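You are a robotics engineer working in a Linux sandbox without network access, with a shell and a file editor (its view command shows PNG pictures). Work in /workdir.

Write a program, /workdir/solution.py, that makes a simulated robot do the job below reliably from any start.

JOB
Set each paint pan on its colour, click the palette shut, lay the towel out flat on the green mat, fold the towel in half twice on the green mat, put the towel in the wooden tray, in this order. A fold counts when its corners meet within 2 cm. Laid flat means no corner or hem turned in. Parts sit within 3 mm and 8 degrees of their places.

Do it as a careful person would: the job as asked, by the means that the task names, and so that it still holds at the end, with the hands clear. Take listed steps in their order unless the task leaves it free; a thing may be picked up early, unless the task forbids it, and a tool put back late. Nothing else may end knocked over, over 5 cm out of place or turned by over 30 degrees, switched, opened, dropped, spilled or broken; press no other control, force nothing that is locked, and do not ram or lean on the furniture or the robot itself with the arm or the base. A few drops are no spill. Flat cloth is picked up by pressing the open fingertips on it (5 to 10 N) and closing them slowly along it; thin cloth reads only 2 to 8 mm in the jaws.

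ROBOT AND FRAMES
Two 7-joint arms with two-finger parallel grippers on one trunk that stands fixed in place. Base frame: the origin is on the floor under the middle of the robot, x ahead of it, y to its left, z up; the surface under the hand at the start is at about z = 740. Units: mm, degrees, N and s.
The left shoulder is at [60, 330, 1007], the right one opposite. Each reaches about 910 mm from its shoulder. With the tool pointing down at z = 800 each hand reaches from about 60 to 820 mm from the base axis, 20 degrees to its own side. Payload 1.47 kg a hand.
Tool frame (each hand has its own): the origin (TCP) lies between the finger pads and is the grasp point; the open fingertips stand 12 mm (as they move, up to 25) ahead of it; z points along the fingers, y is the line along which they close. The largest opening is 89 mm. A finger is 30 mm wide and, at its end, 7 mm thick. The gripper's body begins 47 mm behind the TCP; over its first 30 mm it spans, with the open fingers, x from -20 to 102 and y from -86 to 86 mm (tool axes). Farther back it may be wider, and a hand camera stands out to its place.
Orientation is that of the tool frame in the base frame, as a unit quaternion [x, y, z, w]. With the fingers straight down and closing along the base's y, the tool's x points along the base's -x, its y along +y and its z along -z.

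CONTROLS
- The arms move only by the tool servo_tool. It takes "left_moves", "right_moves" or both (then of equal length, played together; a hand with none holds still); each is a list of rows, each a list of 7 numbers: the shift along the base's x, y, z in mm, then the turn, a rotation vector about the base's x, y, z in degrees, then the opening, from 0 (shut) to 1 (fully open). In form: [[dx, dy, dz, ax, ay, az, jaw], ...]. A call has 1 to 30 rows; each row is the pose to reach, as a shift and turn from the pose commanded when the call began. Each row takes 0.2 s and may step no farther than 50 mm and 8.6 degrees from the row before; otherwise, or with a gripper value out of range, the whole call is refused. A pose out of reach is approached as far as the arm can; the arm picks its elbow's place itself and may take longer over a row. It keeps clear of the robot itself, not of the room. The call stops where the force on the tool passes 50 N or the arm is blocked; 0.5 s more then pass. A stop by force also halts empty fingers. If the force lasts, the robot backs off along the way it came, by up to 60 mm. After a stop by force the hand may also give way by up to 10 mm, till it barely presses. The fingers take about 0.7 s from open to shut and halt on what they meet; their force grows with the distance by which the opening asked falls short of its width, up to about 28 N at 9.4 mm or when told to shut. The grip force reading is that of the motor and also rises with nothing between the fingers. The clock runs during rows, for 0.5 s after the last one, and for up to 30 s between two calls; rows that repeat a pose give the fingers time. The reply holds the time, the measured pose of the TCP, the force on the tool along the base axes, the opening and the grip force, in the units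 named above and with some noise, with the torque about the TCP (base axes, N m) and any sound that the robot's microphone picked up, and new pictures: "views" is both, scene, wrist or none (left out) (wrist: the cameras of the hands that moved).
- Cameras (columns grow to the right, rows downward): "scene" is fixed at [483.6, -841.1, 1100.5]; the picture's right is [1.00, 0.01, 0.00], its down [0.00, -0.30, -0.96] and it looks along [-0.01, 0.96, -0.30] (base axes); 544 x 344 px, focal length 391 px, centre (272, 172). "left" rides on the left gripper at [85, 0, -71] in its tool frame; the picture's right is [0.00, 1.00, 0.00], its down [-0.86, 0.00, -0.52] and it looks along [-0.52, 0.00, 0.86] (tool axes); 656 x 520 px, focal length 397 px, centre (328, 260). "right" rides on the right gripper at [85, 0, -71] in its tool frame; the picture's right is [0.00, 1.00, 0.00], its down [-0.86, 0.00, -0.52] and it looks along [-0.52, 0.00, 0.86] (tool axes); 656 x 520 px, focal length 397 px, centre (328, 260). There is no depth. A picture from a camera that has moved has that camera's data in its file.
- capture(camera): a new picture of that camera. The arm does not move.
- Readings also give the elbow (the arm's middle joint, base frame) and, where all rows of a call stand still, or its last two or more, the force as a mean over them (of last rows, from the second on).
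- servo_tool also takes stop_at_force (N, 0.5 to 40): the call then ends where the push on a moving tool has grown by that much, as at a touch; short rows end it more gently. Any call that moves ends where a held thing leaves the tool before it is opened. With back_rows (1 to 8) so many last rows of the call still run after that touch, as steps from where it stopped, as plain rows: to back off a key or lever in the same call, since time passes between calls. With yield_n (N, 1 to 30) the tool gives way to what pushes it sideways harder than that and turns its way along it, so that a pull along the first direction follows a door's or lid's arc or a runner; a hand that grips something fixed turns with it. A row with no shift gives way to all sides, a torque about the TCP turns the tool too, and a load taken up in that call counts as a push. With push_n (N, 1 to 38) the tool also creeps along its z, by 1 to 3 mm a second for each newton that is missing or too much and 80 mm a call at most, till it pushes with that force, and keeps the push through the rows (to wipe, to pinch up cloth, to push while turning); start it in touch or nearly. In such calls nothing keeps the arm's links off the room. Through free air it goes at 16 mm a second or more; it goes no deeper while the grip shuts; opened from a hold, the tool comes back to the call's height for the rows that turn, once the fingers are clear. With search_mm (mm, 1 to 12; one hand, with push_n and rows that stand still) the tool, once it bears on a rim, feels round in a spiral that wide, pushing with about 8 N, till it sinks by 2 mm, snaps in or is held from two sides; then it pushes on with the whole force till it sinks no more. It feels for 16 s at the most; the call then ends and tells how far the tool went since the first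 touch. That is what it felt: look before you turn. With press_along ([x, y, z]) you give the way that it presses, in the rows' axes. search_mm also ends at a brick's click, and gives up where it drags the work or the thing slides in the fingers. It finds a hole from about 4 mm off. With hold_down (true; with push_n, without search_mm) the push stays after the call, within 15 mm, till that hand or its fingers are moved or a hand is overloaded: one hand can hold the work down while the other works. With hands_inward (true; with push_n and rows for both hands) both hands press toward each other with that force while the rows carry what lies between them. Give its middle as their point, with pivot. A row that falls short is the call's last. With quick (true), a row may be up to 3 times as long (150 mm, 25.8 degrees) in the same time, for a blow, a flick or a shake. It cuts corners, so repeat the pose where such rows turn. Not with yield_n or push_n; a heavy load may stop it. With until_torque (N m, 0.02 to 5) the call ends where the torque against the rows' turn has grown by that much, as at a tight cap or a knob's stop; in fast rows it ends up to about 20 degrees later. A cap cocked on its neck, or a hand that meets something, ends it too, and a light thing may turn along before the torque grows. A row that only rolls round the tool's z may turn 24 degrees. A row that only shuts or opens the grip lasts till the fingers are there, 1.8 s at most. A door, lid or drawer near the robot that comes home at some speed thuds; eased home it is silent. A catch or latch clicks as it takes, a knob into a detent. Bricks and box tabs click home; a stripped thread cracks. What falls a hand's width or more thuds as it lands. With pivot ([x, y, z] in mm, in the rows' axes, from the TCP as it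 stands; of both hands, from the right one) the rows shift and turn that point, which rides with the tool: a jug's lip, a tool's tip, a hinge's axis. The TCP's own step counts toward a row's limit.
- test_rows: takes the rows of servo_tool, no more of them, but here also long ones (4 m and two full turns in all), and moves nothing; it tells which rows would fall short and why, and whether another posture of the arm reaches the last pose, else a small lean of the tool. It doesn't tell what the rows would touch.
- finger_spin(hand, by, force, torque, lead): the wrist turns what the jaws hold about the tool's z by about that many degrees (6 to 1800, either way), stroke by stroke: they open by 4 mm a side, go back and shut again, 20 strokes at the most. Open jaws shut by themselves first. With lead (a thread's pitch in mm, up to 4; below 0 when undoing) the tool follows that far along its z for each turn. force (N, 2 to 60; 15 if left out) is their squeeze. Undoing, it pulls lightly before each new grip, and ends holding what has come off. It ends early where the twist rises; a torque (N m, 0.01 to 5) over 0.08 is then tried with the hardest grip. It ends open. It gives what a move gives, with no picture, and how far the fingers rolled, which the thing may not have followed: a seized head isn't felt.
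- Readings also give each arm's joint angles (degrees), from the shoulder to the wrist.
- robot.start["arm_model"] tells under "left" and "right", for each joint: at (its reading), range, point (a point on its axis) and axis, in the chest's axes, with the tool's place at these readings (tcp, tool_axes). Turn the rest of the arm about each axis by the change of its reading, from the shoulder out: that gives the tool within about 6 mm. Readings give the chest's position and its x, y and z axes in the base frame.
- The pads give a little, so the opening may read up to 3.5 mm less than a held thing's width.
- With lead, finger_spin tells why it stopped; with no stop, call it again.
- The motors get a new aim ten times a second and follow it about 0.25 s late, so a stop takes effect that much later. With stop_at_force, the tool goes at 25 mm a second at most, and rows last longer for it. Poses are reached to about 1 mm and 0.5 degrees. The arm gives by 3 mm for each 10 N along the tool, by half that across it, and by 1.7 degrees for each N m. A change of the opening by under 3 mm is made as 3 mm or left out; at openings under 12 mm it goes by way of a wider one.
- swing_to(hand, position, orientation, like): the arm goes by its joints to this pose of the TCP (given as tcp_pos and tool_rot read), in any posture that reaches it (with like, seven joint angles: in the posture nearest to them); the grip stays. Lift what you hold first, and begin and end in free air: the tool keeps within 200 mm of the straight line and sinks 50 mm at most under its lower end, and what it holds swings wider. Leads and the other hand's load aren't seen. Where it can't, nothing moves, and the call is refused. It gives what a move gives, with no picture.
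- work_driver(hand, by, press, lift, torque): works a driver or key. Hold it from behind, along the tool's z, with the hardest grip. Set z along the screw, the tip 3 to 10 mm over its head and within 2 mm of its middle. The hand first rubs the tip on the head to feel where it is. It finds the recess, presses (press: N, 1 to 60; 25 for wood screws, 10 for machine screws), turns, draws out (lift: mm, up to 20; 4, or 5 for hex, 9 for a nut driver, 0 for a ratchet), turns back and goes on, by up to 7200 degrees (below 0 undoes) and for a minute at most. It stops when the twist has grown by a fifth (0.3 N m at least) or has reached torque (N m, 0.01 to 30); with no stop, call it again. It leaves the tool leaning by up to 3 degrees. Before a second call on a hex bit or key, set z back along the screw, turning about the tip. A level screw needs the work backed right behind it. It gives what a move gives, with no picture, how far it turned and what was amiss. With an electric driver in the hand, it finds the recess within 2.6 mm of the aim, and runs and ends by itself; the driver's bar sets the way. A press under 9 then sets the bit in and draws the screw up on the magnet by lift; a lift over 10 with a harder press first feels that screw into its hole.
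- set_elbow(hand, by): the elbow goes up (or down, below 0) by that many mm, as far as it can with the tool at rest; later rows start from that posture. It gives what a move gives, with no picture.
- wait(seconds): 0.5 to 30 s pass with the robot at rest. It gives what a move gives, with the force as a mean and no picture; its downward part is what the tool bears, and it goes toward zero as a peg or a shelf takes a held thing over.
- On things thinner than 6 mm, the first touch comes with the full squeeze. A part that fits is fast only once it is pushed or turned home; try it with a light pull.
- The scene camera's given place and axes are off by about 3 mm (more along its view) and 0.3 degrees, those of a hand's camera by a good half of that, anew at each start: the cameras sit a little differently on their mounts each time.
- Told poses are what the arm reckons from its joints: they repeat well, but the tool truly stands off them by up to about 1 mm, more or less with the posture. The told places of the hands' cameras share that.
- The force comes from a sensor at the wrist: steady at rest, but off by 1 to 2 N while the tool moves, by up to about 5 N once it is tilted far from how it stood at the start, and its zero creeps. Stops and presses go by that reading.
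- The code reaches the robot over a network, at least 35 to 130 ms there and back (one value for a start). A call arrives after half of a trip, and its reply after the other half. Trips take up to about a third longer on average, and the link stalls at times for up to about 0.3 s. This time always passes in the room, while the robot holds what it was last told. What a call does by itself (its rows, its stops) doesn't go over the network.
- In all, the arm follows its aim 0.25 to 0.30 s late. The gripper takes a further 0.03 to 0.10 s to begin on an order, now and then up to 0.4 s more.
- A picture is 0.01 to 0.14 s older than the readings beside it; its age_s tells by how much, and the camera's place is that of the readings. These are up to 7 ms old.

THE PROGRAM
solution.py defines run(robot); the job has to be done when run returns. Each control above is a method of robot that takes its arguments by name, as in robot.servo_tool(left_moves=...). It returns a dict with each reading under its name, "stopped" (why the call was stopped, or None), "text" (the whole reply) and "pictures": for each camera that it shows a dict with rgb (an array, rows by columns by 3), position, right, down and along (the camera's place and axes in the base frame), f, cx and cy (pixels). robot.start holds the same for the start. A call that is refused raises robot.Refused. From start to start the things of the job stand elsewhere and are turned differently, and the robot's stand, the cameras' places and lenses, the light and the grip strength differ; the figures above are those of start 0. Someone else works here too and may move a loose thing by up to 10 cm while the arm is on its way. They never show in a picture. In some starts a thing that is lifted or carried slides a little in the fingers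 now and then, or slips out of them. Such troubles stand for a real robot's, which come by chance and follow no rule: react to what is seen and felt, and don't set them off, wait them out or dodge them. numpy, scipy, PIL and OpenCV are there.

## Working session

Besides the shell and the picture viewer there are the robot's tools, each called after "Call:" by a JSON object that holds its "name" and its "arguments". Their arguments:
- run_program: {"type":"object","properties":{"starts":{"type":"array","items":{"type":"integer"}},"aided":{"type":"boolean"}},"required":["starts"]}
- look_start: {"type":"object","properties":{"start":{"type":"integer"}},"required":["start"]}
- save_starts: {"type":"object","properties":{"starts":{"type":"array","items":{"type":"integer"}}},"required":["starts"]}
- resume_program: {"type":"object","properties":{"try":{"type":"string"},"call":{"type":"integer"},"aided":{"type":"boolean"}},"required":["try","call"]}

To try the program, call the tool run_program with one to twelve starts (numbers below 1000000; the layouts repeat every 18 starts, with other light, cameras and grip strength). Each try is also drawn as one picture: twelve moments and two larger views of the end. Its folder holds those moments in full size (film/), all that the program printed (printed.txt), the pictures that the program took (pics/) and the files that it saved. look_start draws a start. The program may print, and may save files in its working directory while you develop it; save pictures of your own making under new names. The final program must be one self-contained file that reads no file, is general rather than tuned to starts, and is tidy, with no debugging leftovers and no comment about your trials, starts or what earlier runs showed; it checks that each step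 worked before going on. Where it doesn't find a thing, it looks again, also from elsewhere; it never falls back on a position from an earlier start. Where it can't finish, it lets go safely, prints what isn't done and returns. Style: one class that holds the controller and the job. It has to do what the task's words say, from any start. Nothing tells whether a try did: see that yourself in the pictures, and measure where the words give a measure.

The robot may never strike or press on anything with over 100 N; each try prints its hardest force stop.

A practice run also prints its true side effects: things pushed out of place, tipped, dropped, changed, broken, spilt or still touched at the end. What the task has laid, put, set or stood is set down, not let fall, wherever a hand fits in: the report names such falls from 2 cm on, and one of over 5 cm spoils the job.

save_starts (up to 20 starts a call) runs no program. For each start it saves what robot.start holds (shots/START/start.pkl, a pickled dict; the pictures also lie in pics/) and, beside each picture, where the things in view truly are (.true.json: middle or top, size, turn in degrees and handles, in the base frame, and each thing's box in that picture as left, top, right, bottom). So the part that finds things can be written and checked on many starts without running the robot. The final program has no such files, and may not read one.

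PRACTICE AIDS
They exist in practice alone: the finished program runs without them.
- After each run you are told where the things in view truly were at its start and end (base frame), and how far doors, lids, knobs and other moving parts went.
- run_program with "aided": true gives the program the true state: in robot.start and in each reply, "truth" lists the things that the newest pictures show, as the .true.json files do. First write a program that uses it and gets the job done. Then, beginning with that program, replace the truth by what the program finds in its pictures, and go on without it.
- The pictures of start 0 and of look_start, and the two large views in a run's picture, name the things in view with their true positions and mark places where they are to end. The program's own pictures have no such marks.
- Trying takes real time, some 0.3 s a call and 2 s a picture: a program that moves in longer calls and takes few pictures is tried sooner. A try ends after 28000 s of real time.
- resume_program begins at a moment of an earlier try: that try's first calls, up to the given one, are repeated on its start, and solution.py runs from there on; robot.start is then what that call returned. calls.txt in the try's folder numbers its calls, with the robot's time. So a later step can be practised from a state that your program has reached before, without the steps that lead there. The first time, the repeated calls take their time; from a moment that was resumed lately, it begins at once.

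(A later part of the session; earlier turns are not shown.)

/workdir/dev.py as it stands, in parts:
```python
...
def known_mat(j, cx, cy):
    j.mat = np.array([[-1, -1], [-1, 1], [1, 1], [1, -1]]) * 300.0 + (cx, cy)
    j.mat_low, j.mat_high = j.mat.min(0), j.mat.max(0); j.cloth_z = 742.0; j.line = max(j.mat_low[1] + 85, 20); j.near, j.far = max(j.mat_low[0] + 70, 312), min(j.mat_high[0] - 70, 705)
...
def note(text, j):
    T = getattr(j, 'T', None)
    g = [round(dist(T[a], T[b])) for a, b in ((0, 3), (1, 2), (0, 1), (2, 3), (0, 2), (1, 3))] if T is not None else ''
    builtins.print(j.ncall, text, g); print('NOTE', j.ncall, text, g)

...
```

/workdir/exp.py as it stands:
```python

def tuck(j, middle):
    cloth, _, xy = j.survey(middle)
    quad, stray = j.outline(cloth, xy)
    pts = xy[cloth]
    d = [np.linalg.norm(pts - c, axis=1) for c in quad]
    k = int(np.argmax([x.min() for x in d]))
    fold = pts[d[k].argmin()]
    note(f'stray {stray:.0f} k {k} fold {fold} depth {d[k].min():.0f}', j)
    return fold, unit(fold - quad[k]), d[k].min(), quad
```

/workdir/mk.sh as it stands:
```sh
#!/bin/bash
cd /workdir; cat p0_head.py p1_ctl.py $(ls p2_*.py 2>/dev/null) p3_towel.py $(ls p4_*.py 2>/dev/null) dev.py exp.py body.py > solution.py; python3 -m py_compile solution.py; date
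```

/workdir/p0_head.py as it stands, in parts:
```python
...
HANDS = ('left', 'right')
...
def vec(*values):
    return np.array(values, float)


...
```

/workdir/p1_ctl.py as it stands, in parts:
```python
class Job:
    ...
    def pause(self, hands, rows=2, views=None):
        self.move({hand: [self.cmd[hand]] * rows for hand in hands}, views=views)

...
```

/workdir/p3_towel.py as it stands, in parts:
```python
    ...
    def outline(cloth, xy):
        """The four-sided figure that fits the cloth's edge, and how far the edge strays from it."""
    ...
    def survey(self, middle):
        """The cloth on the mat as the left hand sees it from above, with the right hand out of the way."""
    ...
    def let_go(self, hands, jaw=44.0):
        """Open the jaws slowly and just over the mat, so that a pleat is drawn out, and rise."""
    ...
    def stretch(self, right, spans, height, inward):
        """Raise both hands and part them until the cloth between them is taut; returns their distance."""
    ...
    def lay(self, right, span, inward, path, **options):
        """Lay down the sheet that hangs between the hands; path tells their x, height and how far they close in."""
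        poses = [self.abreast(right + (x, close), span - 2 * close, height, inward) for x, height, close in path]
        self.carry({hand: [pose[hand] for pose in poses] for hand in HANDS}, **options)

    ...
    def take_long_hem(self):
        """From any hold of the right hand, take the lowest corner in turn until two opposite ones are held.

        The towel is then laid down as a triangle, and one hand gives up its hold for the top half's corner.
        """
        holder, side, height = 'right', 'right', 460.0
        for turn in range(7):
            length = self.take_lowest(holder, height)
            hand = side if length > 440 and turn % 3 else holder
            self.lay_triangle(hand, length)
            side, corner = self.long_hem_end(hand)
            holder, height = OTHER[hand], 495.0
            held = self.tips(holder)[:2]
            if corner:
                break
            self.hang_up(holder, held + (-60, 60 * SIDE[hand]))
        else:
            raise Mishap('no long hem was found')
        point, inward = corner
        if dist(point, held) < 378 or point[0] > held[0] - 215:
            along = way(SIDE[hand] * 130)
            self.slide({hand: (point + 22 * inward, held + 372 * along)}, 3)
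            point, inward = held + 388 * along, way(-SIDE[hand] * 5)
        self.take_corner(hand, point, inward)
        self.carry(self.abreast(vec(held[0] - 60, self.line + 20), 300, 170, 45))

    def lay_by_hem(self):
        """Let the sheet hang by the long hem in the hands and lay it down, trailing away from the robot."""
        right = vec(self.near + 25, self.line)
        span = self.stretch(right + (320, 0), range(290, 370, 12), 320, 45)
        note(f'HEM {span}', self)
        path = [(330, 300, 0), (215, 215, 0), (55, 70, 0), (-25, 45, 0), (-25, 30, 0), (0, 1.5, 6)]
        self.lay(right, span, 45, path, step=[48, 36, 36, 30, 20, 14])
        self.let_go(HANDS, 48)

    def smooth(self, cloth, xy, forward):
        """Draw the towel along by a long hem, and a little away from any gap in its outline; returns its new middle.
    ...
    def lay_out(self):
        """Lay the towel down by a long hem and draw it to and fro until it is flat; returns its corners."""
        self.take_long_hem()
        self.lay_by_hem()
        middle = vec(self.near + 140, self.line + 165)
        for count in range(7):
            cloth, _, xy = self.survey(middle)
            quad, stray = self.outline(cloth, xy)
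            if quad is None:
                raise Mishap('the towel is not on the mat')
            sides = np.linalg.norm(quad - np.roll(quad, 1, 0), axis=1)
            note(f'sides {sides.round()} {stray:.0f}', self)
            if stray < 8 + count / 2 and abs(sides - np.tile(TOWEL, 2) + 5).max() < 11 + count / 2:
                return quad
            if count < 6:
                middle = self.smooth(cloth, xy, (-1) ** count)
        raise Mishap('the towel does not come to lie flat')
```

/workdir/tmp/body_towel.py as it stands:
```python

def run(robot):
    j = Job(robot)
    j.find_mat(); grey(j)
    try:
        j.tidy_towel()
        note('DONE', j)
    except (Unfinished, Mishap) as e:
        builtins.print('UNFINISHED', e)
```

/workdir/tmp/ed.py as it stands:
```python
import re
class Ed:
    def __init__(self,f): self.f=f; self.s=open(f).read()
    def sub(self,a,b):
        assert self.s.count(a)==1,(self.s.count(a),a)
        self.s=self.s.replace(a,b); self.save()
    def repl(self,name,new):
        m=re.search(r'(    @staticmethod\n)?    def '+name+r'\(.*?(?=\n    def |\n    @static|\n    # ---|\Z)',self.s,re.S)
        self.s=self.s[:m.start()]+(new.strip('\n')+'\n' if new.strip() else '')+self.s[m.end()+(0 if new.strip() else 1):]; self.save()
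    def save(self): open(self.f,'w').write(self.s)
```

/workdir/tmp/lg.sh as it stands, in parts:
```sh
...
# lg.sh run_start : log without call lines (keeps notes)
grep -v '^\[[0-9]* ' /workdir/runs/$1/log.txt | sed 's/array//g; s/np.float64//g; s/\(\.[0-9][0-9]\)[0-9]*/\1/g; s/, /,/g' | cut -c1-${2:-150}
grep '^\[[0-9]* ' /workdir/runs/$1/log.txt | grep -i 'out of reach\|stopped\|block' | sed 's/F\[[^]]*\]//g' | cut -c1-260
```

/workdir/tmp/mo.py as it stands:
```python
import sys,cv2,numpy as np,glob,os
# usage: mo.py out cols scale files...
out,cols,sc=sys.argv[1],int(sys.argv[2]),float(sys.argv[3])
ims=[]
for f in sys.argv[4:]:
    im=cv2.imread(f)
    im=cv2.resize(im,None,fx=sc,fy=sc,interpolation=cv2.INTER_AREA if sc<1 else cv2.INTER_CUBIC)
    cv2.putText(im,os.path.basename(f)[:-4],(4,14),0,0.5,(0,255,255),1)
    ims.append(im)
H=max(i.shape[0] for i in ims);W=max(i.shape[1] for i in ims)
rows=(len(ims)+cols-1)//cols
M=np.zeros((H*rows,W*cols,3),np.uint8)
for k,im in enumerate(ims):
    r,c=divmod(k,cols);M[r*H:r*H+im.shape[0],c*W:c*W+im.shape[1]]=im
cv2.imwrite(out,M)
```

Call:
{"name": "resume_program", "arguments": {"try": "065_start4", "call": 111, "aided": true}}

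```text
start 4: the program ran to its end; ended at 311 s after 17 calls; force stops 0; side effects: none; picture: runs/067_start4/film.png
truly, at the start (base frame, mm): pocket palette middle [471.0, -124.0, 745.0], turned -91.0 degrees; paint pan middle [542.0, -45.0, 747.0], turned -80.0 degrees; paint pan middle [534.0, -91.0, 747.0], turned -100.0 degrees; paint pan middle [532.0, -135.0, 747.0], turned -87.0 degrees; paint pan middle [559.0, -180.0, 747.0], turned -37.0 degrees; paint pan middle [628.0, -9.0, 749.0], turned 30.0 degrees; paint pan middle [602.0, -98.0, 747.0], turned -64.0 degrees; paint pan middle [612.0, -195.0, 747.0], turned 14.0 degrees; palette lid middle [548.0, -273.0, 750.0], turned -13.0 degrees; towel middle [777.0, -121.0, 758.0], its own corners [[770.0, -95.0, 741.0], [818.0, -230.0, 741.0], [799.0, -145.0, 783.0], [694.0, 4.0, 741.0]], 25% lying open; green mat top [490.0, 305.0, 742.0], turned 90.0 degrees; cloth tray top [318.0, -150.0, 745.0], turned -90.0 degrees; wooden tray middle [318.0, -150.0, 752.0], turned -90.0 degrees
truly, at the end (base frame, mm): pocket palette middle [471.0, -124.0, 745.0], turned -91.0 degrees; paint pan middle [542.0, -45.0, 747.0], turned -80.0 degrees; paint pan middle [534.0, -91.0, 747.0], turned -100.0 degrees; paint pan middle [532.0, -135.0, 747.0], turned -87.0 degrees; paint pan middle [559.0, -180.0, 747.0], turned -37.0 degrees; paint pan middle [628.0, -9.0, 749.0], turned 30.0 degrees; paint pan middle [602.0, -98.0, 747.0], turned -64.0 degrees; paint pan middle [612.0, -195.0, 747.0], turned 14.0 degrees; palette lid middle [548.0, -273.0, 750.0], turned -13.0 degrees; towel middle [534.0, 290.0, 748.0], its own corners [[404.0, 94.0, 744.0], [499.0, 383.0, 752.0], [544.0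, 511.0, 743.0], [690.0, 163.0, 743.0]], 62% lying open; green mat top [490.0, 305.0, 742.0], turned 90.0 degrees; cloth tray top [318.0, -150.0, 745.0], turned -90.0 degrees; wooden tray middle [318.0, -150.0, 752.0], turned -90.0 degrees
1 stray 38 k 3 fold [463. 395.] depth 38 [296, 236, 357, 395, 494, 420]
6 -15 52 [534. 377. 743.] 2.0 [295, 165, 351, 396, 488, 360]
7 -40 94 [498. 395. 763.] -38.0 [297, 156, 334, 394, 472, 346]
8 -50 124 [491. 400. 793.] -46.0 [296, 137, 322, 387, 443, 328]
9 -10 89 [503. 386. 756.] -28.0 [296, 134, 309, 386, 442, 306]
10 25 52 [508. 380. 745.] -21.0 [296, 135, 305, 385, 439, 298]
11 55 20 [510. 377. 750.] -18.0 [296, 135, 303, 383, 438, 295]
12 60 2 [516. 374. 752.] -11.0 [296, 133, 302, 381, 434, 289]
```

```bash
cd /workdir && python3 tmp/mo.py tmp/m.png 4 0.8 $(ls -v runs/067_start4/s_*.png) runs/067_start4/v02*.png
```

```text
(no output)
```

View /workdir/tmp/m.png

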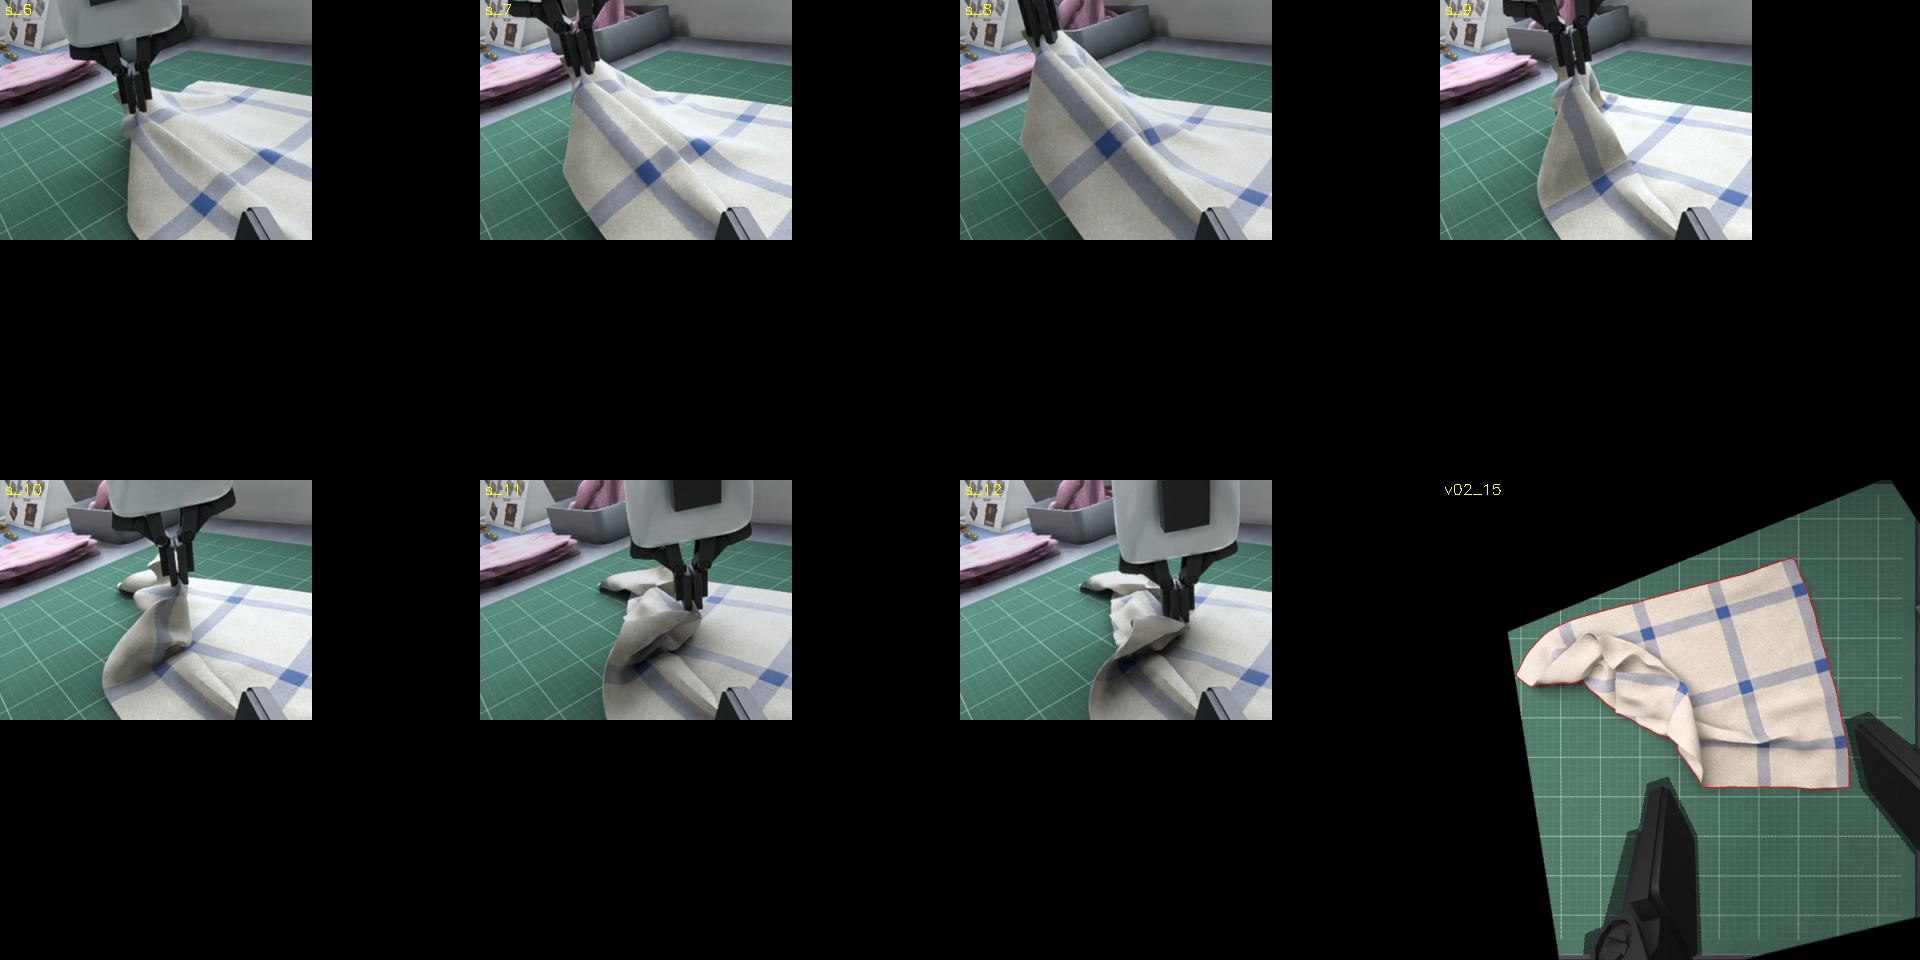

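```bash
cd /workdir && tail -3 runs/067_start4/log.txt | cut -c1-300; for s in 4 7 2 6 9; do echo == $s; grep -n 'NOTE.*\(HEM\|sides\|FLAT\)\|PINCH' runs/064_start$s/log.txt | tail -6| cut -c1-150; done; sed -n '/^\[8[6-9]\|^\[9[0-5]/p' runs/064_start4/log.txt | cut -c1-250; ls runs/064_start{2,6,7,9}/v* | tr '\n' ' ' | sed 's/runs\/064_start//g'
```

```text
[14 servo t=306.3 +5.2 real 5] l 531.8 283.4 943.2 32.7 11 -0 62.3 F[0.4,0.2,-0.2] g0 q[35,-5,-29,129,-5,44,42] r 388.1 30.9 924.3 -113.1 28.2 46.5 88.9 F[0.4,0.8,0.5] g0 q[23,-7,26,141,135,13,32]
[15 servo t=309.5 +3.2 real 3] l 513 262.7 1002 21 17 0.2 71.3 F[0.3,0.4,-0.4] g0 q[35,-16,-24,132,-14,47,40] r 398.9 -45.2 966 -196 18.6 31.1 88.9 F[0.4,0.5,0.4] g0 q[-43,-66,62,146,90,75,175] right hand out of reach, approached as far as the arm can: row 11 (row
[16 swing t=310.5 +1.0 real 1] r 398.9 -45 965.6 -195.9 18.6 31.2 88.9 F[0.3,0.7,0.4] g0 q[-42,-64,62,146,89,73,175]
== 4
16:PINCH 46 [('right', 2.9)]
184:PINCH 46 [('right', 2.9)]
198:NOTE 92 HEM 346.355 [295, 118, 389, 370, 298, 488]
204:NOTE 95 sides [399. 265. 393. 173.] 121 [251, 57, 377, 380, 420, 369]
210:NOTE 98 sides [396. 303. 397. 231.] 63 [293, 147, 382, 392, 456, 422]
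== 7
16:PINCH 46 [('right', 2.8)]
184:PINCH 46 [('right', 2.0)]
198:NOTE 94 HEM 342.905 [293, 217, 377, 323, 163, 482]
204:NOTE 97 sides [400. 264. 396. 189.] 105 [207, 175, 348, 393, 383, 447]
210:NOTE 100 sides [391. 298. 401. 275.] 19 [291, 267, 384, 396, 466, 493]
== 2
16:PINCH 46 [('right', 3.2)]
288:PINCH 46 [('right', 2.4)]
302:NOTE 141 HEM 344.84 [294, 221, 378, 307, 165, 485]
308:NOTE 144 sides [387. 242. 398. 214.] 80 [204, 206, 368, 395, 419, 447]
314:NOTE 147 sides [389. 291. 399. 296.] 5 [290, 296, 385, 397, 482, 495]
315:NOTE 147 FLAT [290, 296, 385, 397, 482, 495]
== 6
16:PINCH 46 [('right', 12.0)]
108:PINCH 46 [('left', 1.6)]
118:NOTE 60 HEM 323.87 [176, 297, 352, 384, 209, 481]
125:NOTE 64 sides [395. 226. 397. 300.] 68 [171, 279, 396, 381, 480, 408]
131:NOTE 67 sides [397. 298. 398. 296.] 4 [297, 293, 397, 394, 493, 493]
132:NOTE 67 FLAT [297, 293, 397, 394, 493, 493]
== 9
17:PINCH 46 [('right', 2.8)]
189:PINCH 46 [('right', 2.4)]
203:NOTE 97 HEM 347.045 [289, 256, 383, 345, 135, 468]
210:NOTE 101 sides [398. 234. 392. 233.] 61 [219, 235, 363, 387, 432, 442]
216:NOTE 104 sides [392. 295. 399. 296.] 5 [289, 294, 383, 394, 484, 488]
217:NOTE 104 FLAT [289, 294, 383, 394, 484, 488]
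[86 servo t=197.7 +2.0 real 10] l 559 401.6 936.4 135 -0.1 0.3 2.2 F[-0.1,0.5,-0.3] g23 q[40,13,-52,111,11,60,118] r 560 100.2 937.6 -45 0.2 0.4 2.9 F[0.2,0.0,0.1] g2 q[33,41,12,63,-8,75,89]
[87 servo t=199.6 +1.9 real 8] l 653.8 370.8 1086.8 135 -0 -0.1 2.2 F[-0.2,-0.2,0.4] g23 q[23,33,-45,60,23,95,119] r 647.8 75.8 1085.5 -45 15.5 11.2 2.9 F[0.3,0.5,0.6] g3 q[28,38,11,50,-7,72,82]
[88 servo t=200.8 +1.2 real 5] l 654 383.3 1086.9 135.1 -0 -0.1 2.2 F[-0.0,0.4,-0.1] g23 q[21,33,-45,59,23,95,118] r 647.8 75.7 1085.4 -45.1 15.5 11.3 2.9 F[0.0,0.6,0.0] g2 q[28,38,11,50,-7,72,82]
[89 servo t=202.0 +1.2 real 5] l 654 395.6 1086.7 135.1 -0 -0.1 2.2 F[-0.2,0.4,0.1] g23 q[20,33,-45,59,23,95,117] r 647.8 75.9 1085.4 -45 15.4 11.3 2.9 F[0.0,0.6,0.0] g3 q[28,38,11,50,-7,72,82]
[90 servo t=203.2 +1.2 real 5] l 654 407 1086.6 135.1 -0 -0.1 2.2 F[-0.2,0.4,0.0] g23 q[18,34,-45,58,23,95,116] r 647.8 75.7 1085.4 -45.1 15.5 11.3 2.9 F[0.1,0.6,-0.0] g2 q[28,38,11,50,-7,72,82]
[91 servo t=204.4 +1.2 real 5] l 654.4 419 1086.2 135 -0 -0.1 2.2 F[-0.1,0.1,-0.2] g23 q[16,34,-45,57,24,96,114] r 647.8 75.8 1085.4 -45 15.4 11.3 2.9 F[0.0,1.0,-0.0] g3 q[28,38,11,50,-7,72,82]
[92 servo t=205.7 +1.3 real 6] l 653.9 430.9 1086.6 135 -0 -0.1 2.2 F[-0.2,-0.7,-0.1] g23 q[15,35,-45,56,24,96,113] r 647.8 75.8 1085.4 -45 15.4 11.3 2.9 F[0.0,1.7,-0.0] g3 q[28,38,11,50,-7,72,82]
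[93 servo t=209.9 +4.2 real 23] l 336.1 422.1 771.2 135.1 0.1 -0.1 2.2 F[-2.5,-1.0,9.5] g24 q[33,-13,-58,164,-26,25,135] r 334.4 87.4 770.6 -44.9 0.3 0.4 2.9 F[-0.5,1.2,3.6] g3 q[40,24,16,122,-12,34,110]
[94 servo t=213.6 +3.7 real 15] l 333.7 421.8 837.3 135.1 0.1 0.1 47.5 F[-0.2,0.2,0.9] g0 q[24,-31,-47,161,-32,45,140] r 334.3 86.1 837.1 -45 -0 0.3 48.2 F[0.4,-0.4,0.4] g0 q[38,16,19,120,-7,44,106]
[95 servo t=217.6 +4.0 real 6] l 338.3 240.5 1109.5 -0.1 28.2 0.1 86.8 F[0.5,0.4,0.0] g0 q[63,-63,-17,143,-38,81,53] r 420.5 -194.6 1063.4 -0.2 -0.1 0.5 48.2 F[0.1,-0.1,0.2] g0 q[21,-18,-1,119,0,78,20]
2/v01_6.png 2/v12_33.png 2/v21_57.png 2/v32_81.png 2/v44_105.png 2/v55_128.png 2/v56_131.png 2/v57_144.png 2/v58_147.png 6/v01_6.png 6/v09_30.png 6/v17_49.png 6/v18_52.png 6/v19_63.png 6/v20_67.png 7/v01_6.png 7/v08_29.png 7/v17_51.png 7/v33_81.png 7/v34_84.png 7/v35_97.png 7/v36_100.png 9/v01_7.png 9/v11_33.png 9/v27_64.png 9/v34_84.png 9/v35_87.png 9/v36_100.png 9/v37_104.png 
```

```bash
cd /workdir && python3 - <<'EOF'
import cv2,glob,numpy as np
fs=[sorted(glob.glob('runs/064_start4/v*_95.png'))[0],'runs/064_start7/v35_97.png','runs/064_start2/v57_144.png','runs/064_start6/v19_63.png','runs/064_start9/v36_100.png']
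for k,f in enumerate(fs):
    im=cv2.imread(f); cv2.imwrite(f'tmp/c{k}.png', im[200:560,90:600])
EOF
python3 tmp/mo.py tmp/m.png 3 1.0 tmp/c[0-4].png; for s in 4 7 2 6 9; do grep -B2 'NOTE.*sides' runs/064_start$s/log.txt | grep TOWEL | head -1;  grep -B6 'NOTE.*HEM' runs/064_start$s/log.txt | grep TOWEL | tail -1; done
```

```text
    TOWEL [[300, 42, 746], [351, 416, 743], [396, 451, 743], [544, 101, 743]] 0.68 770.0 [251, 57, 377, 380, 420, 369]
    TOWEL [[338, 29, 743], [335, 377, 743], [510, 371, 743], [539, -21, 748]] 0.74 767.0 [207, 175, 348, 393, 383, 447]
    TOWEL [[340, 76, 743], [341, 444, 748], [547, 440, 748], [542, 45, 743]] 0.75 768.0 [204, 206, 368, 395, 419, 447]
    TOWEL [[717, -17, 743], [717, 380, 744], [424, 380, 743], [420, -14, 743]] 0.99 749.0 [297, 293, 397, 394, 493, 493]
    TOWEL [[386, -3, 743], [386, 380, 743], [680, 381, 743], [675, -13, 750]] 0.98 750.0 [289, 294, 383, 394, 484, 488]
```

View /workdir/tmp/m.png

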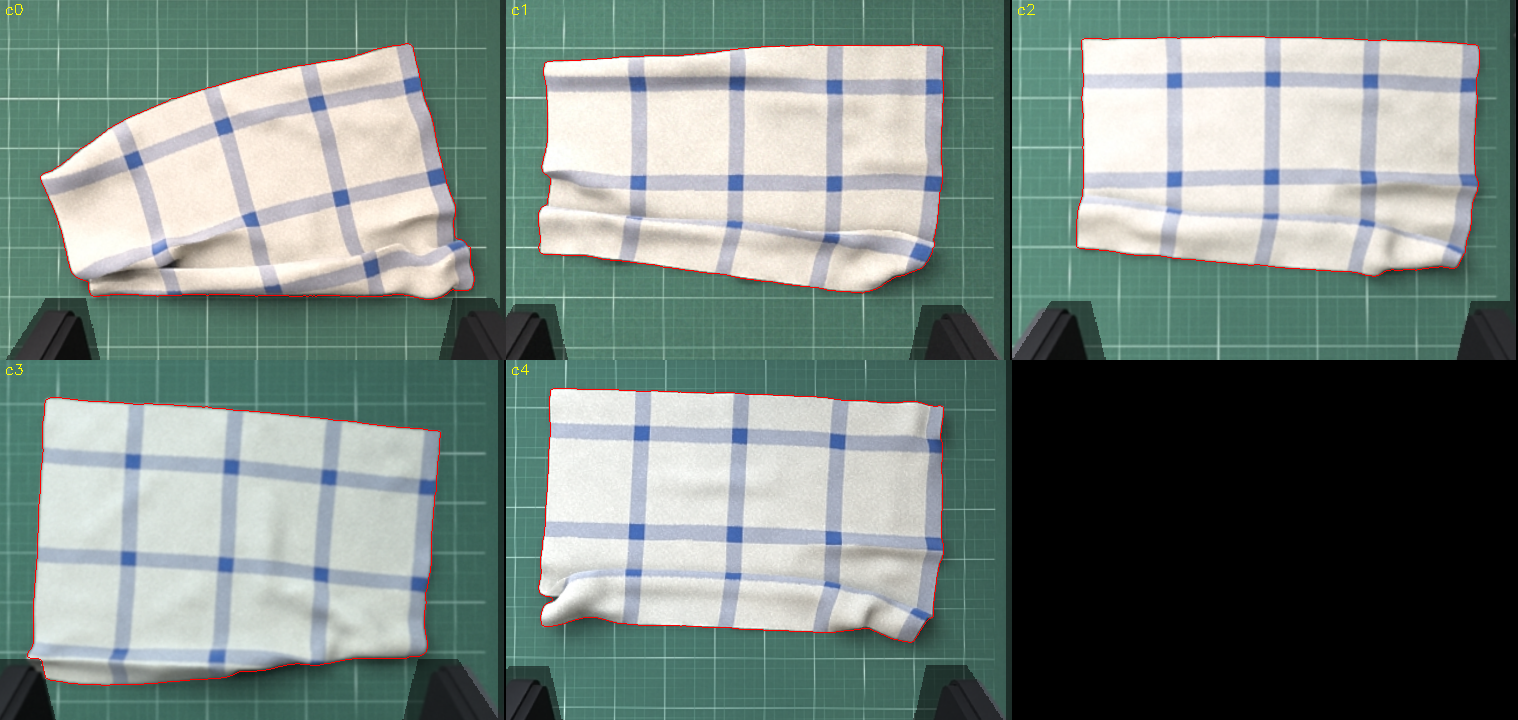

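```bash
cd /workdir && cat > body.py <<'EOF'

def run(robot):
    j = Job(robot)
    known_mat(j, 490, 305)
    j.facing = {'left': 180.0, 'right': -90.0}
    right = vec(j.near, j.line)
    span = j.stretch(right + (345, 0), [300, 325, 346], 320, 45)
    j.pause(HANDS, 3, 'both'); note(f'{j.T.round().tolist()}', j)
    j.lay(right, span, 45, [(345, 360, 0)] * 4, views='both'); note(f'{j.T.round().tolist()}', j)
    for path in ([(355, 310, 0), (240, 215, 0)], [(90, 70, 0)], [(30, 25, 0)], [(0, 1.5, 4)]):
        j.lay(right, span, 45, path, step=30, views='both'); note(f'{j.T.round().tolist()}', j)
    j.let_go(HANDS, 48)
    cloth, _, xy = j.survey(vec(450, 250))
    note(f'{j.T.round().tolist()}', j)
    m = j.smooth(cloth, xy, 1)
    cloth, _, xy = j.survey(m)
    note(f'{j.outline(cloth, xy)[1]}', j)
EOF
./mk.sh
```

```text
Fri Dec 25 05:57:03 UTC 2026
```

Call:
{"name": "resume_program", "arguments": {"try": "064_start4", "call": 86, "aided": true}}

```text
start 4: the program ran to its end; ended at 234 s after 15 calls; force stops 0; side effects: none; picture: runs/068_start4/film.png
truly, at the start (base frame, mm): pocket palette middle [471.0, -124.0, 745.0], turned -91.0 degrees; paint pan middle [542.0, -45.0, 747.0], turned -80.0 degrees; paint pan middle [534.0, -91.0, 747.0], turned -100.0 degrees; paint pan middle [532.0, -135.0, 747.0], turned -87.0 degrees; paint pan middle [559.0, -180.0, 747.0], turned -37.0 degrees; paint pan middle [628.0, -9.0, 749.0], turned 30.0 degrees; paint pan middle [602.0, -98.0, 747.0], turned -64.0 degrees; paint pan middle [612.0, -195.0, 747.0], turned 14.0 degrees; palette lid middle [548.0, -273.0, 750.0], turned -13.0 degrees; towel middle [777.0, -121.0, 758.0], its own corners [[770.0, -95.0, 741.0],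 [818.0, -230.0, 741.0], [799.0, -145.0, 783.0], [694.0, 4.0, 741.0]], 25% lying open; green mat top [490.0, 305.0, 742.0], turned 90.0 degrees; cloth tray top [318.0, -150.0, 745.0], turned -90.0 degrees; wooden tray middle [318.0, -150.0, 752.0], turned -90.0 degrees
truly, at the end (base frame, mm): pocket palette middle [471.0, -124.0, 745.0], turned -91.0 degrees; paint pan middle [542.0, -45.0, 747.0], turned -80.0 degrees; paint pan middle [534.0, -91.0, 747.0], turned -100.0 degrees; paint pan middle [532.0, -135.0, 747.0], turned -87.0 degrees; paint pan middle [559.0, -180.0, 747.0], turned -37.0 degrees; paint pan middle [628.0, -9.0, 749.0], turned 30.0 degrees; paint pan middle [602.0, -98.0, 747.0], turned -64.0 degrees; paint pan middle [612.0, -195.0, 747.0], turned 14.0 degrees; palette lid middle [548.0, -273.0, 750.0], turned -13.0 degrees; towel middle [586.0, 257.0, 744.0], its own corners [[453.0, 64.0, 759.0], [491.0, 416.0, 743.0], [722.0, 463.0, 743.0], [709.0, 81.0, 743.0]], 96% lying open; green mat top [490.0, 305.0, 742.0], turned 90.0 degrees; cloth tray top [318.0, -150.0, 745.0], turned -90.0 degrees; wooden tray middle [318.0, -150.0, 752.0], turned -90.0 degrees
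4 [[651.0, 76.0, 1039.0], [635.0, 436.0, 977.0], [654.0, 486.0, 977.0], [652.0, 117.0, 836.0]] [207, 53, 366, 395, 415, 349]
5 [[652.0, 76.0, 1079.0], [637.0, 435.0, 1016.0], [651.0, 482.0, 1020.0], [649.0, 115.0, 877.0]] [206, 49, 365, 394, 410, 349]
6 [[542.0, 71.0, 940.0], [530.0, 436.0, 872.0], [553.0, 483.0, 872.0], [544.0, 113.0, 743.0]] [201, 52, 371, 392, 418, 348]
7 [[392.0, 71.0, 795.0], [403.0, 434.0, 743.0], [444.0, 451.0, 743.0], [542.0, 112.0, 743.0]] [164, 44, 367, 353, 387, 351]
8 [[332.0, 72.0, 751.0], [411.0, 429.0, 743.0], [440.0, 453.0, 743.0], [535.0, 106.0, 743.0]] [206, 38, 366, 360, 396, 346]
9 [[304.0, 84.0, 743.0], [384.0, 430.0, 743.0], [433.0, 468.0, 743.0], [532.0, 105.0, 743.0]] [229, 62, 355, 376, 405, 357]
11 [[295.0, 73.0, 754.0], [366.0, 429.0, 743.0], [455.0, 483.0, 743.0], [532.0, 105.0, 743.0]] [239, 104, 363, 386, 440, 364]
15 37.53684109209301 [257, 236, 354, 382, 481, 400]
```

```bash
cd /workdir && python3 tmp/mo.py tmp/m.png 4 0.75 $(ls -v runs/068_start4/pics/*scene.png | tail -6) runs/068_start4/v0*.png
```

```text
(no output)
```

View /workdir/tmp/m.png

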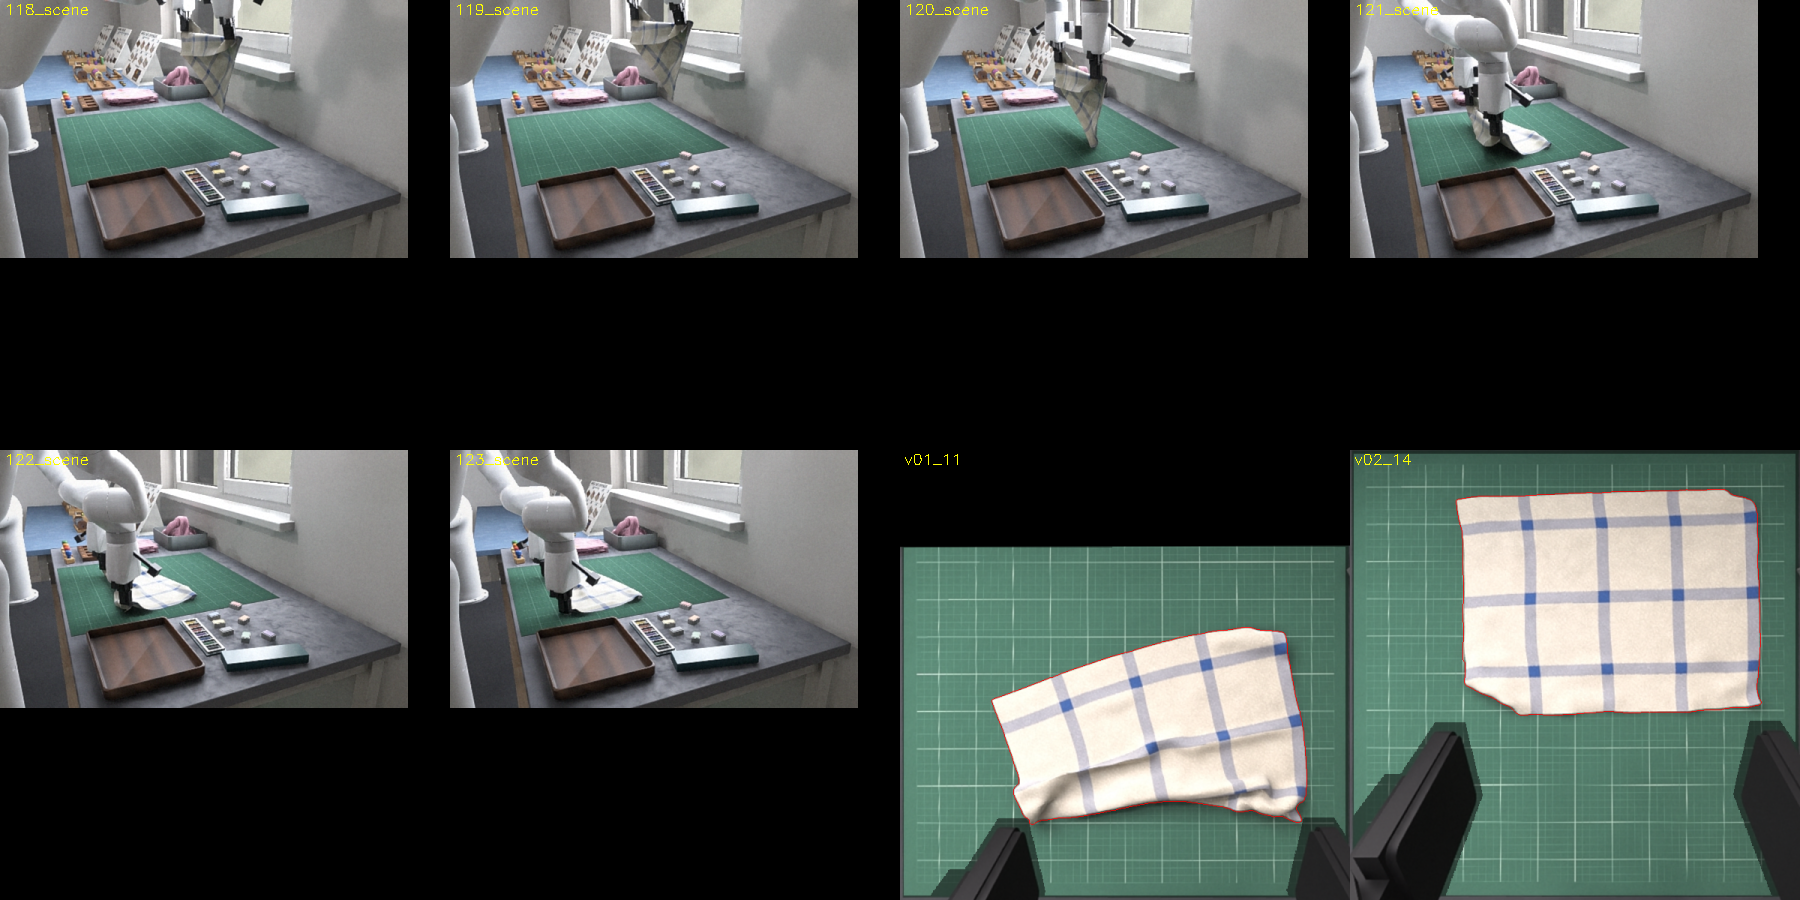

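```bash
cd /workdir && for s in 4 7 2 6 9 10; do echo == $s; grep 'NOTE\|PINCH' runs/064_start$s/log.txt | sed 's/, /,/g' | cut -c1-170; done
```

```text
== 4
PINCH 46 [('right',2.9)]
NOTE 16 TIP [520. 248. 814.] err [-0.  4.  2.] L 415 off 62 tw 0 [208,83,187,312,112,392]
NOTE 27 TIP [540. 201. 797.] err [-3.  6.  8.] L 397 off 84 tw -50 [207,90,180,303,109,384]
NOTE 29 BITE left 2.2 [207,90,180,303,109,384]
NOTE 36 TRI right top right [(188,-4,96,256),(170,9,116,296)] [270,276,287,331,62,428]
NOTE 44 TIP [483. 158. 811.] err [-1.  1. -3.] L 455 off 64 tw 0 [162,289,359,178,116,467]
NOTE 49 TIP [463. 166. 819.] err [-0. -9.  6.] L 447 off 76 tw -50 [159,289,361,179,116,467]
NOTE 51 BITE right 2.5 [159,289,361,179,116,467]
NOTE 58 TRI left top right [(200,6,95,257),(189,-5,97,340)] [272,279,375,360,123,480]
NOTE 69 TIP [412. 195. 787.] err [-39.  82.  44.] L 423 off 81 tw 0 [287,165,238,370,117,489]
NOTE 73 TIP [429. 222. 768.] err [ -7. 107.  25.] L 430 off -68 tw -50 [276,166,251,383,128,482]
NOTE 75 BITE left 2.2 [276,166,251,383,128,482]
NOTE 81 TRI right top right [(223,20,95,382)] [295,118,389,370,298,488]
PINCH 46 [('right',2.9)]
NOTE 92 HEM 346.355 [295,118,389,370,298,488]
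NOTE 95 sides [399. 265. 393. 173.] 121 [251,57,377,380,420,369]
NOTE 98 sides [396. 303. 397. 231.] 63 [293,147,382,392,456,422]
== 7
PINCH 46 [('right',2.8)]
NOTE 16 TIP [460. 172. 819.] err [ 6.  1. -5.] L 413 off -66 tw 0 [198,129,206,297,102,373]
NOTE 20 TIP [429. 182. 836.] err [ 2. 25.  9.] L 397 off -63 tw 50 [200,127,202,294,97,371]
NOTE 22 BITE left 2.0 [200,127,202,294,97,371]
NOTE 29 TRI right top right [(179,13,101,319)] [200,197,293,241,98,414]
NOTE 37 TIP [429. 157. 809.] err [3. 5. 0.] L 459 off -58 tw 0 [90,218,390,249,173,465]
NOTE 41 TIP [435. 100. 810.] err [4. 2. 2.] L 458 off -16 tw 50 [94,217,389,251,172,466]
NOTE 43 BITE right 1.5 [94,217,389,251,172,466]
NOTE 51 TRI left top right [(197,11,99,250)] [260,194,383,340,189,489]
NOTE 66 TIP [433.  84. 786.] err [-1.  4. -1.] L 474 off 70 tw 0 [281,145,212,361,98,487]
NOTE 70 TIP [418. 123. 774.] err [-2.  3. -1.] L 481 off 31 tw -50 [279,141,227,371,113,493]
NOTE 72 BITE left 1.5 [279,141,227,371,113,493]
NOTE 81 TRI right top right [(187,11,95,365),(125,-14,106,206)] [294,218,379,358,163,484]
PINCH 46 [('right',2.0)]
NOTE 94 HEM 342.905 [293,217,377,323,163,482]
NOTE 97 sides [400. 264. 396. 189.] 105 [207,175,348,393,383,447]
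NOTE 100 sides [391. 298. 401. 275.] 19 [291,267,384,396,466,493]
== 2
PINCH 46 [('right',3.2)]
NOTE 18 TIP [446. 232. 799.] err [-34.  52.  27.] L 375 off -86 tw 0 [210,143,206,317,112,395]
NOTE 24 TIP [440. 240. 802.] err [-35.  49.  29.] L 366 off 87 tw 50 [213,144,206,321,113,400]
NOTE 26 BITE left 2.0 [213,144,206,321,113,400]
NOTE 33 TRI right top right [(193,57,88,366)] [241,158,381,287,223,394]
NOTE 40 TIP [440. 343. 794.] err [ -5. 123. -47.] L 494 off -14 tw 0 [78,192,391,289,242,429]
NOTE 42 BITE right 0.0 [78,192,391,289,242,429]
NOTE 48 TIP [435. 212. 835.] err [-7. 10. -2.] L 433 off -13 tw 40 [76,182,390,251,211,428]
NOTE 50 BITE right 1.6 [76,182,390,251,211,428]
NOTE 57 TRI left top right [(207,16,93,244)] [255,168,380,350,212,488]
NOTE 70 TIP [450. 169. 786.] err [-6.  1. -2.] L 470 off -23 tw 0 [284,134,236,373,130,491]
NOTE 72 BITE left 1.2 [284,134,236,373,130,491]
NOTE 81 TRI right top left [(187,12,94,383),(173,-6,97,241)] [226,244,384,347,167,473]
NOTE 90 TIP [544. 208. 806.] err [-1. -6.  3.] L 462 off -55 tw 0 [144,251,388,259,146,463]
NOTE 96 TIP [506. 238. 815.] err [ -4. -15.  13.] L 451 off 32 tw 50 [143,252,389,258,145,464]
NOTE 98 BITE right 2.0 [143,252,389,258,145,464]
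NOTE 105 TRI left top right [(213,10,93,256)] [273,237,393,332,159,480]
NOTE 118 TIP [425. 175. 779.] err [-6.  4. -1.] L 459 off 44 tw 0 [291,154,247,350,142,479]
NOTE 120 BITE left 1.6 [291,154,247,350,142,479]
NOTE 128 TRI right top right [(195,8,96,363)] [293,221,375,335,155,488]
PINCH 46 [('right',2.4)]
NOTE 141 HEM 344.84 [294,221,378,307,165,485]
NOTE 144 sides [387. 242. 398. 214.] 80 [204,206,368,395,419,447]
NOTE 147 sides [389. 291. 399. 296.] 5 [290,296,385,397,482,495]
NOTE 147 FLAT [290,296,385,397,482,495]
== 6
PINCH 46 [('right',12.0)]
NOTE 16 TIP [595.  86. 790.] err [ 1. -3. -3.] L 444 off -82 tw 0 [218,161,202,333,139,419]
NOTE 21 TIP [587. 109. 794.] err [ 3. -1. -2.] L 431 off -58 tw 50 [212,165,204,329,138,413]
NOTE 23 BITE left 1.6 [212,165,204,329,138,413]
NOTE 30 TRI right top left [(205,-8,95,263)] [239,272,219,320,133,436]
NOTE 41 TIP [454. 124. 821.] err [ -7. -34.  20.] L 451 off -17 tw 0 [158,291,358,212,117,479]
NOTE 43 BITE right 1.9 [158,291,358,212,117,479]
NOTE 49 TRI left top left [(210,-13,98,356)] [173,297,361,384,210,483]
PINCH 46 [('left',1.6)]
NOTE 60 HEM 323.87 [176,297,352,384,209,481]
NOTE 64 sides [395. 226. 397. 300.] 68 [171,279,396,381,480,408]
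NOTE 67 sides [397. 298. 398. 296.] 4 [297,293,397,394,493,493]
NOTE 67 FLAT [297,293,397,394,493,493]
== 9
PINCH 46 [('right',2.8)]
NOTE 17 TIP [582. 147. 815.] err [1. 1. 1.] L 426 off 79 tw 0 [211,131,195,310,101,394]
NOTE 24 TIP [546.  61. 760.] err [ 2. -3. -2.] L 421 off -73 tw -50 [210,121,192,308,99,392]
NOTE 26 BITE left 2.0 [210,121,192,308,99,392]
NOTE 33 TRI right top left [(204,-2,96,279)] [170,282,265,296,156,417]
NOTE 45 TIP [433.  68. 789.] err [ 11. -56.  46.] L 432 off 76 tw 0 [159,291,352,198,109,471]
NOTE 52 TIP [445. 181. 792.] err [-1.  1.  0.] L 476 off 58 tw -50 [159,290,351,200,106,472]
NOTE 54 BITE right 2.4 [159,290,351,200,106,472]
NOTE 64 TRI left top right [(198,5,96,261),(205,-8,97,363)] [255,289,375,356,129,459]
NOTE 70 TIP [403. 166. 801.] err [4. 8. 2.] L 472 off 51 tw 0 [250,165,231,360,143,462]
NOTE 74 TIP [457. 217. 788.] err [ 0. -2. -4.] L 481 off -90 tw -50 [253,175,235,363,146,466]
NOTE 76 BITE left 1.6 [253,175,235,363,146,466]
NOTE 84 TRI right top right [(215,10,93,376),(194,-10,98,251)] [270,256,383,360,151,462]
PINCH 46 [('right',2.4)]
NOTE 97 HEM 347.045 [289,256,383,345,135,468]
NOTE 101 sides [398. 234. 392. 233.] 61 [219,235,363,387,432,442]
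NOTE 104 sides [392. 295. 399. 296.] 5 [289,294,383,394,484,488]
NOTE 104 FLAT [289,294,383,394,484,488]
== 10
PINCH 46 [('right',4.0)]
NOTE 26 TIP [479. 101. 797.] err [ 0.  2. -1.] L 314 off 31 tw 0 [217,176,128,113,117,278]
NOTE 28 BITE left 2.1 [217,176,128,113,117,278]
NOTE 33 TRI right top right [(184,31,107,274),(175,-43,111,223)] [206,146,228,107,169,246]
NOTE 41 TIP [454. 160. 802.] err [-7.  6. -2.] L 465 off -62 tw 0 [124,258,387,220,155,471]
NOTE 46 TIP [438. 128. 799.] err [-16.   5.  -5.] L 468 off -32 tw 50 [125,257,387,221,156,471]
NOTE 48 BITE right 2.1 [125,257,387,221,156,471]
NOTE 55 TRI left top right [(196,8,98,246),(134,-18,117,310)] [253,244,385,318,145,468]
```

```bash
cd /workdir && for s in 4 7 2 6 9 10; do echo == $s; grep 'NOTE.*\(TRI\|BITE\|HEM\)\|^stretch' runs/064_start$s/log.txt | awk '/^stretch/{l=$2" "$3} /TRI|HEM/{print l, $3, $4, $5, $6}' | cut -c1-60 | tr '\n' ';'; echo; done
```

```text
== 4
411.0607419096265 0.835 TRI right top right;460.5639688308912 0.7649999999999999 TRI left top right;432.26556010142707 0.615 TRI right top right;350 1.2149999999999999 HEM 346.355 [295, 118,;
== 7
410.5767091375127 0.675 TRI right top right;476.0 0.9199999999999999 TRI left top right;488.0 1.12 TRI right top right;350 2.365 HEM 342.905 [293, 217,;
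== 2
380.3789953255836 0.6399999999999999 TRI right top right;446.930980233014 0.875 TRI left top right;488.0 0.8400000000000001 TRI right top left;464.0 0.305 TRI left top right;476.0 1.105 TRI right top right;350 1.7200000000000002 HEM 344.84 [294, 221,;
== 6
445.40844745783915 0.8200000000000001 TRI right top left;452.0 0.85 TRI left top left;326 0.71 HEM 323.87 [176, 297,;
== 9
435.0892311314384 0.7050000000000001 TRI right top left;488.0 0.9450000000000001 TRI left top right;476.0 0.6950000000000001 TRI right top right;350 0.985 HEM 347.045 [289, 256,;
== 10
303.51882627942535 1.33 TRI right top right;464.0 0.63 TRI left top right;
```

```bash
cd /workdir && python3 - <<'EOF'
import sys; sys.path.insert(0,'tmp')
from ed import Ed
e=Ed('p3_towel.py')
e.sub("""            if corner:
                break
""","""            if corner and length > 440:
                break
""")
e.sub("range(290, 370, 12), 320, 45)","range(290, 370, 12), 340, 45)")
e.sub("""        middle = vec(self.near + 140, self.line + 165)
        for count in range(7):
""","""        middle, strays = vec(self.near + 140, self.line + 165), []
        for count in range(7):
""")
e.sub("""            if count < 6:
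                middle = self.smooth(cloth, xy, (-1) ** count)
""","""            strays.append(stray)
            if count == 6 or count > 2 and stray > max(strays[-3] - 4, 12):
                break
            middle = self.smooth(cloth, xy, (-1) ** count)
""")
EOF
: > exp.py; cp tmp/body_towel.py body.py; ./mk.sh
```

```text
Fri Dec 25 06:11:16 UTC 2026
```

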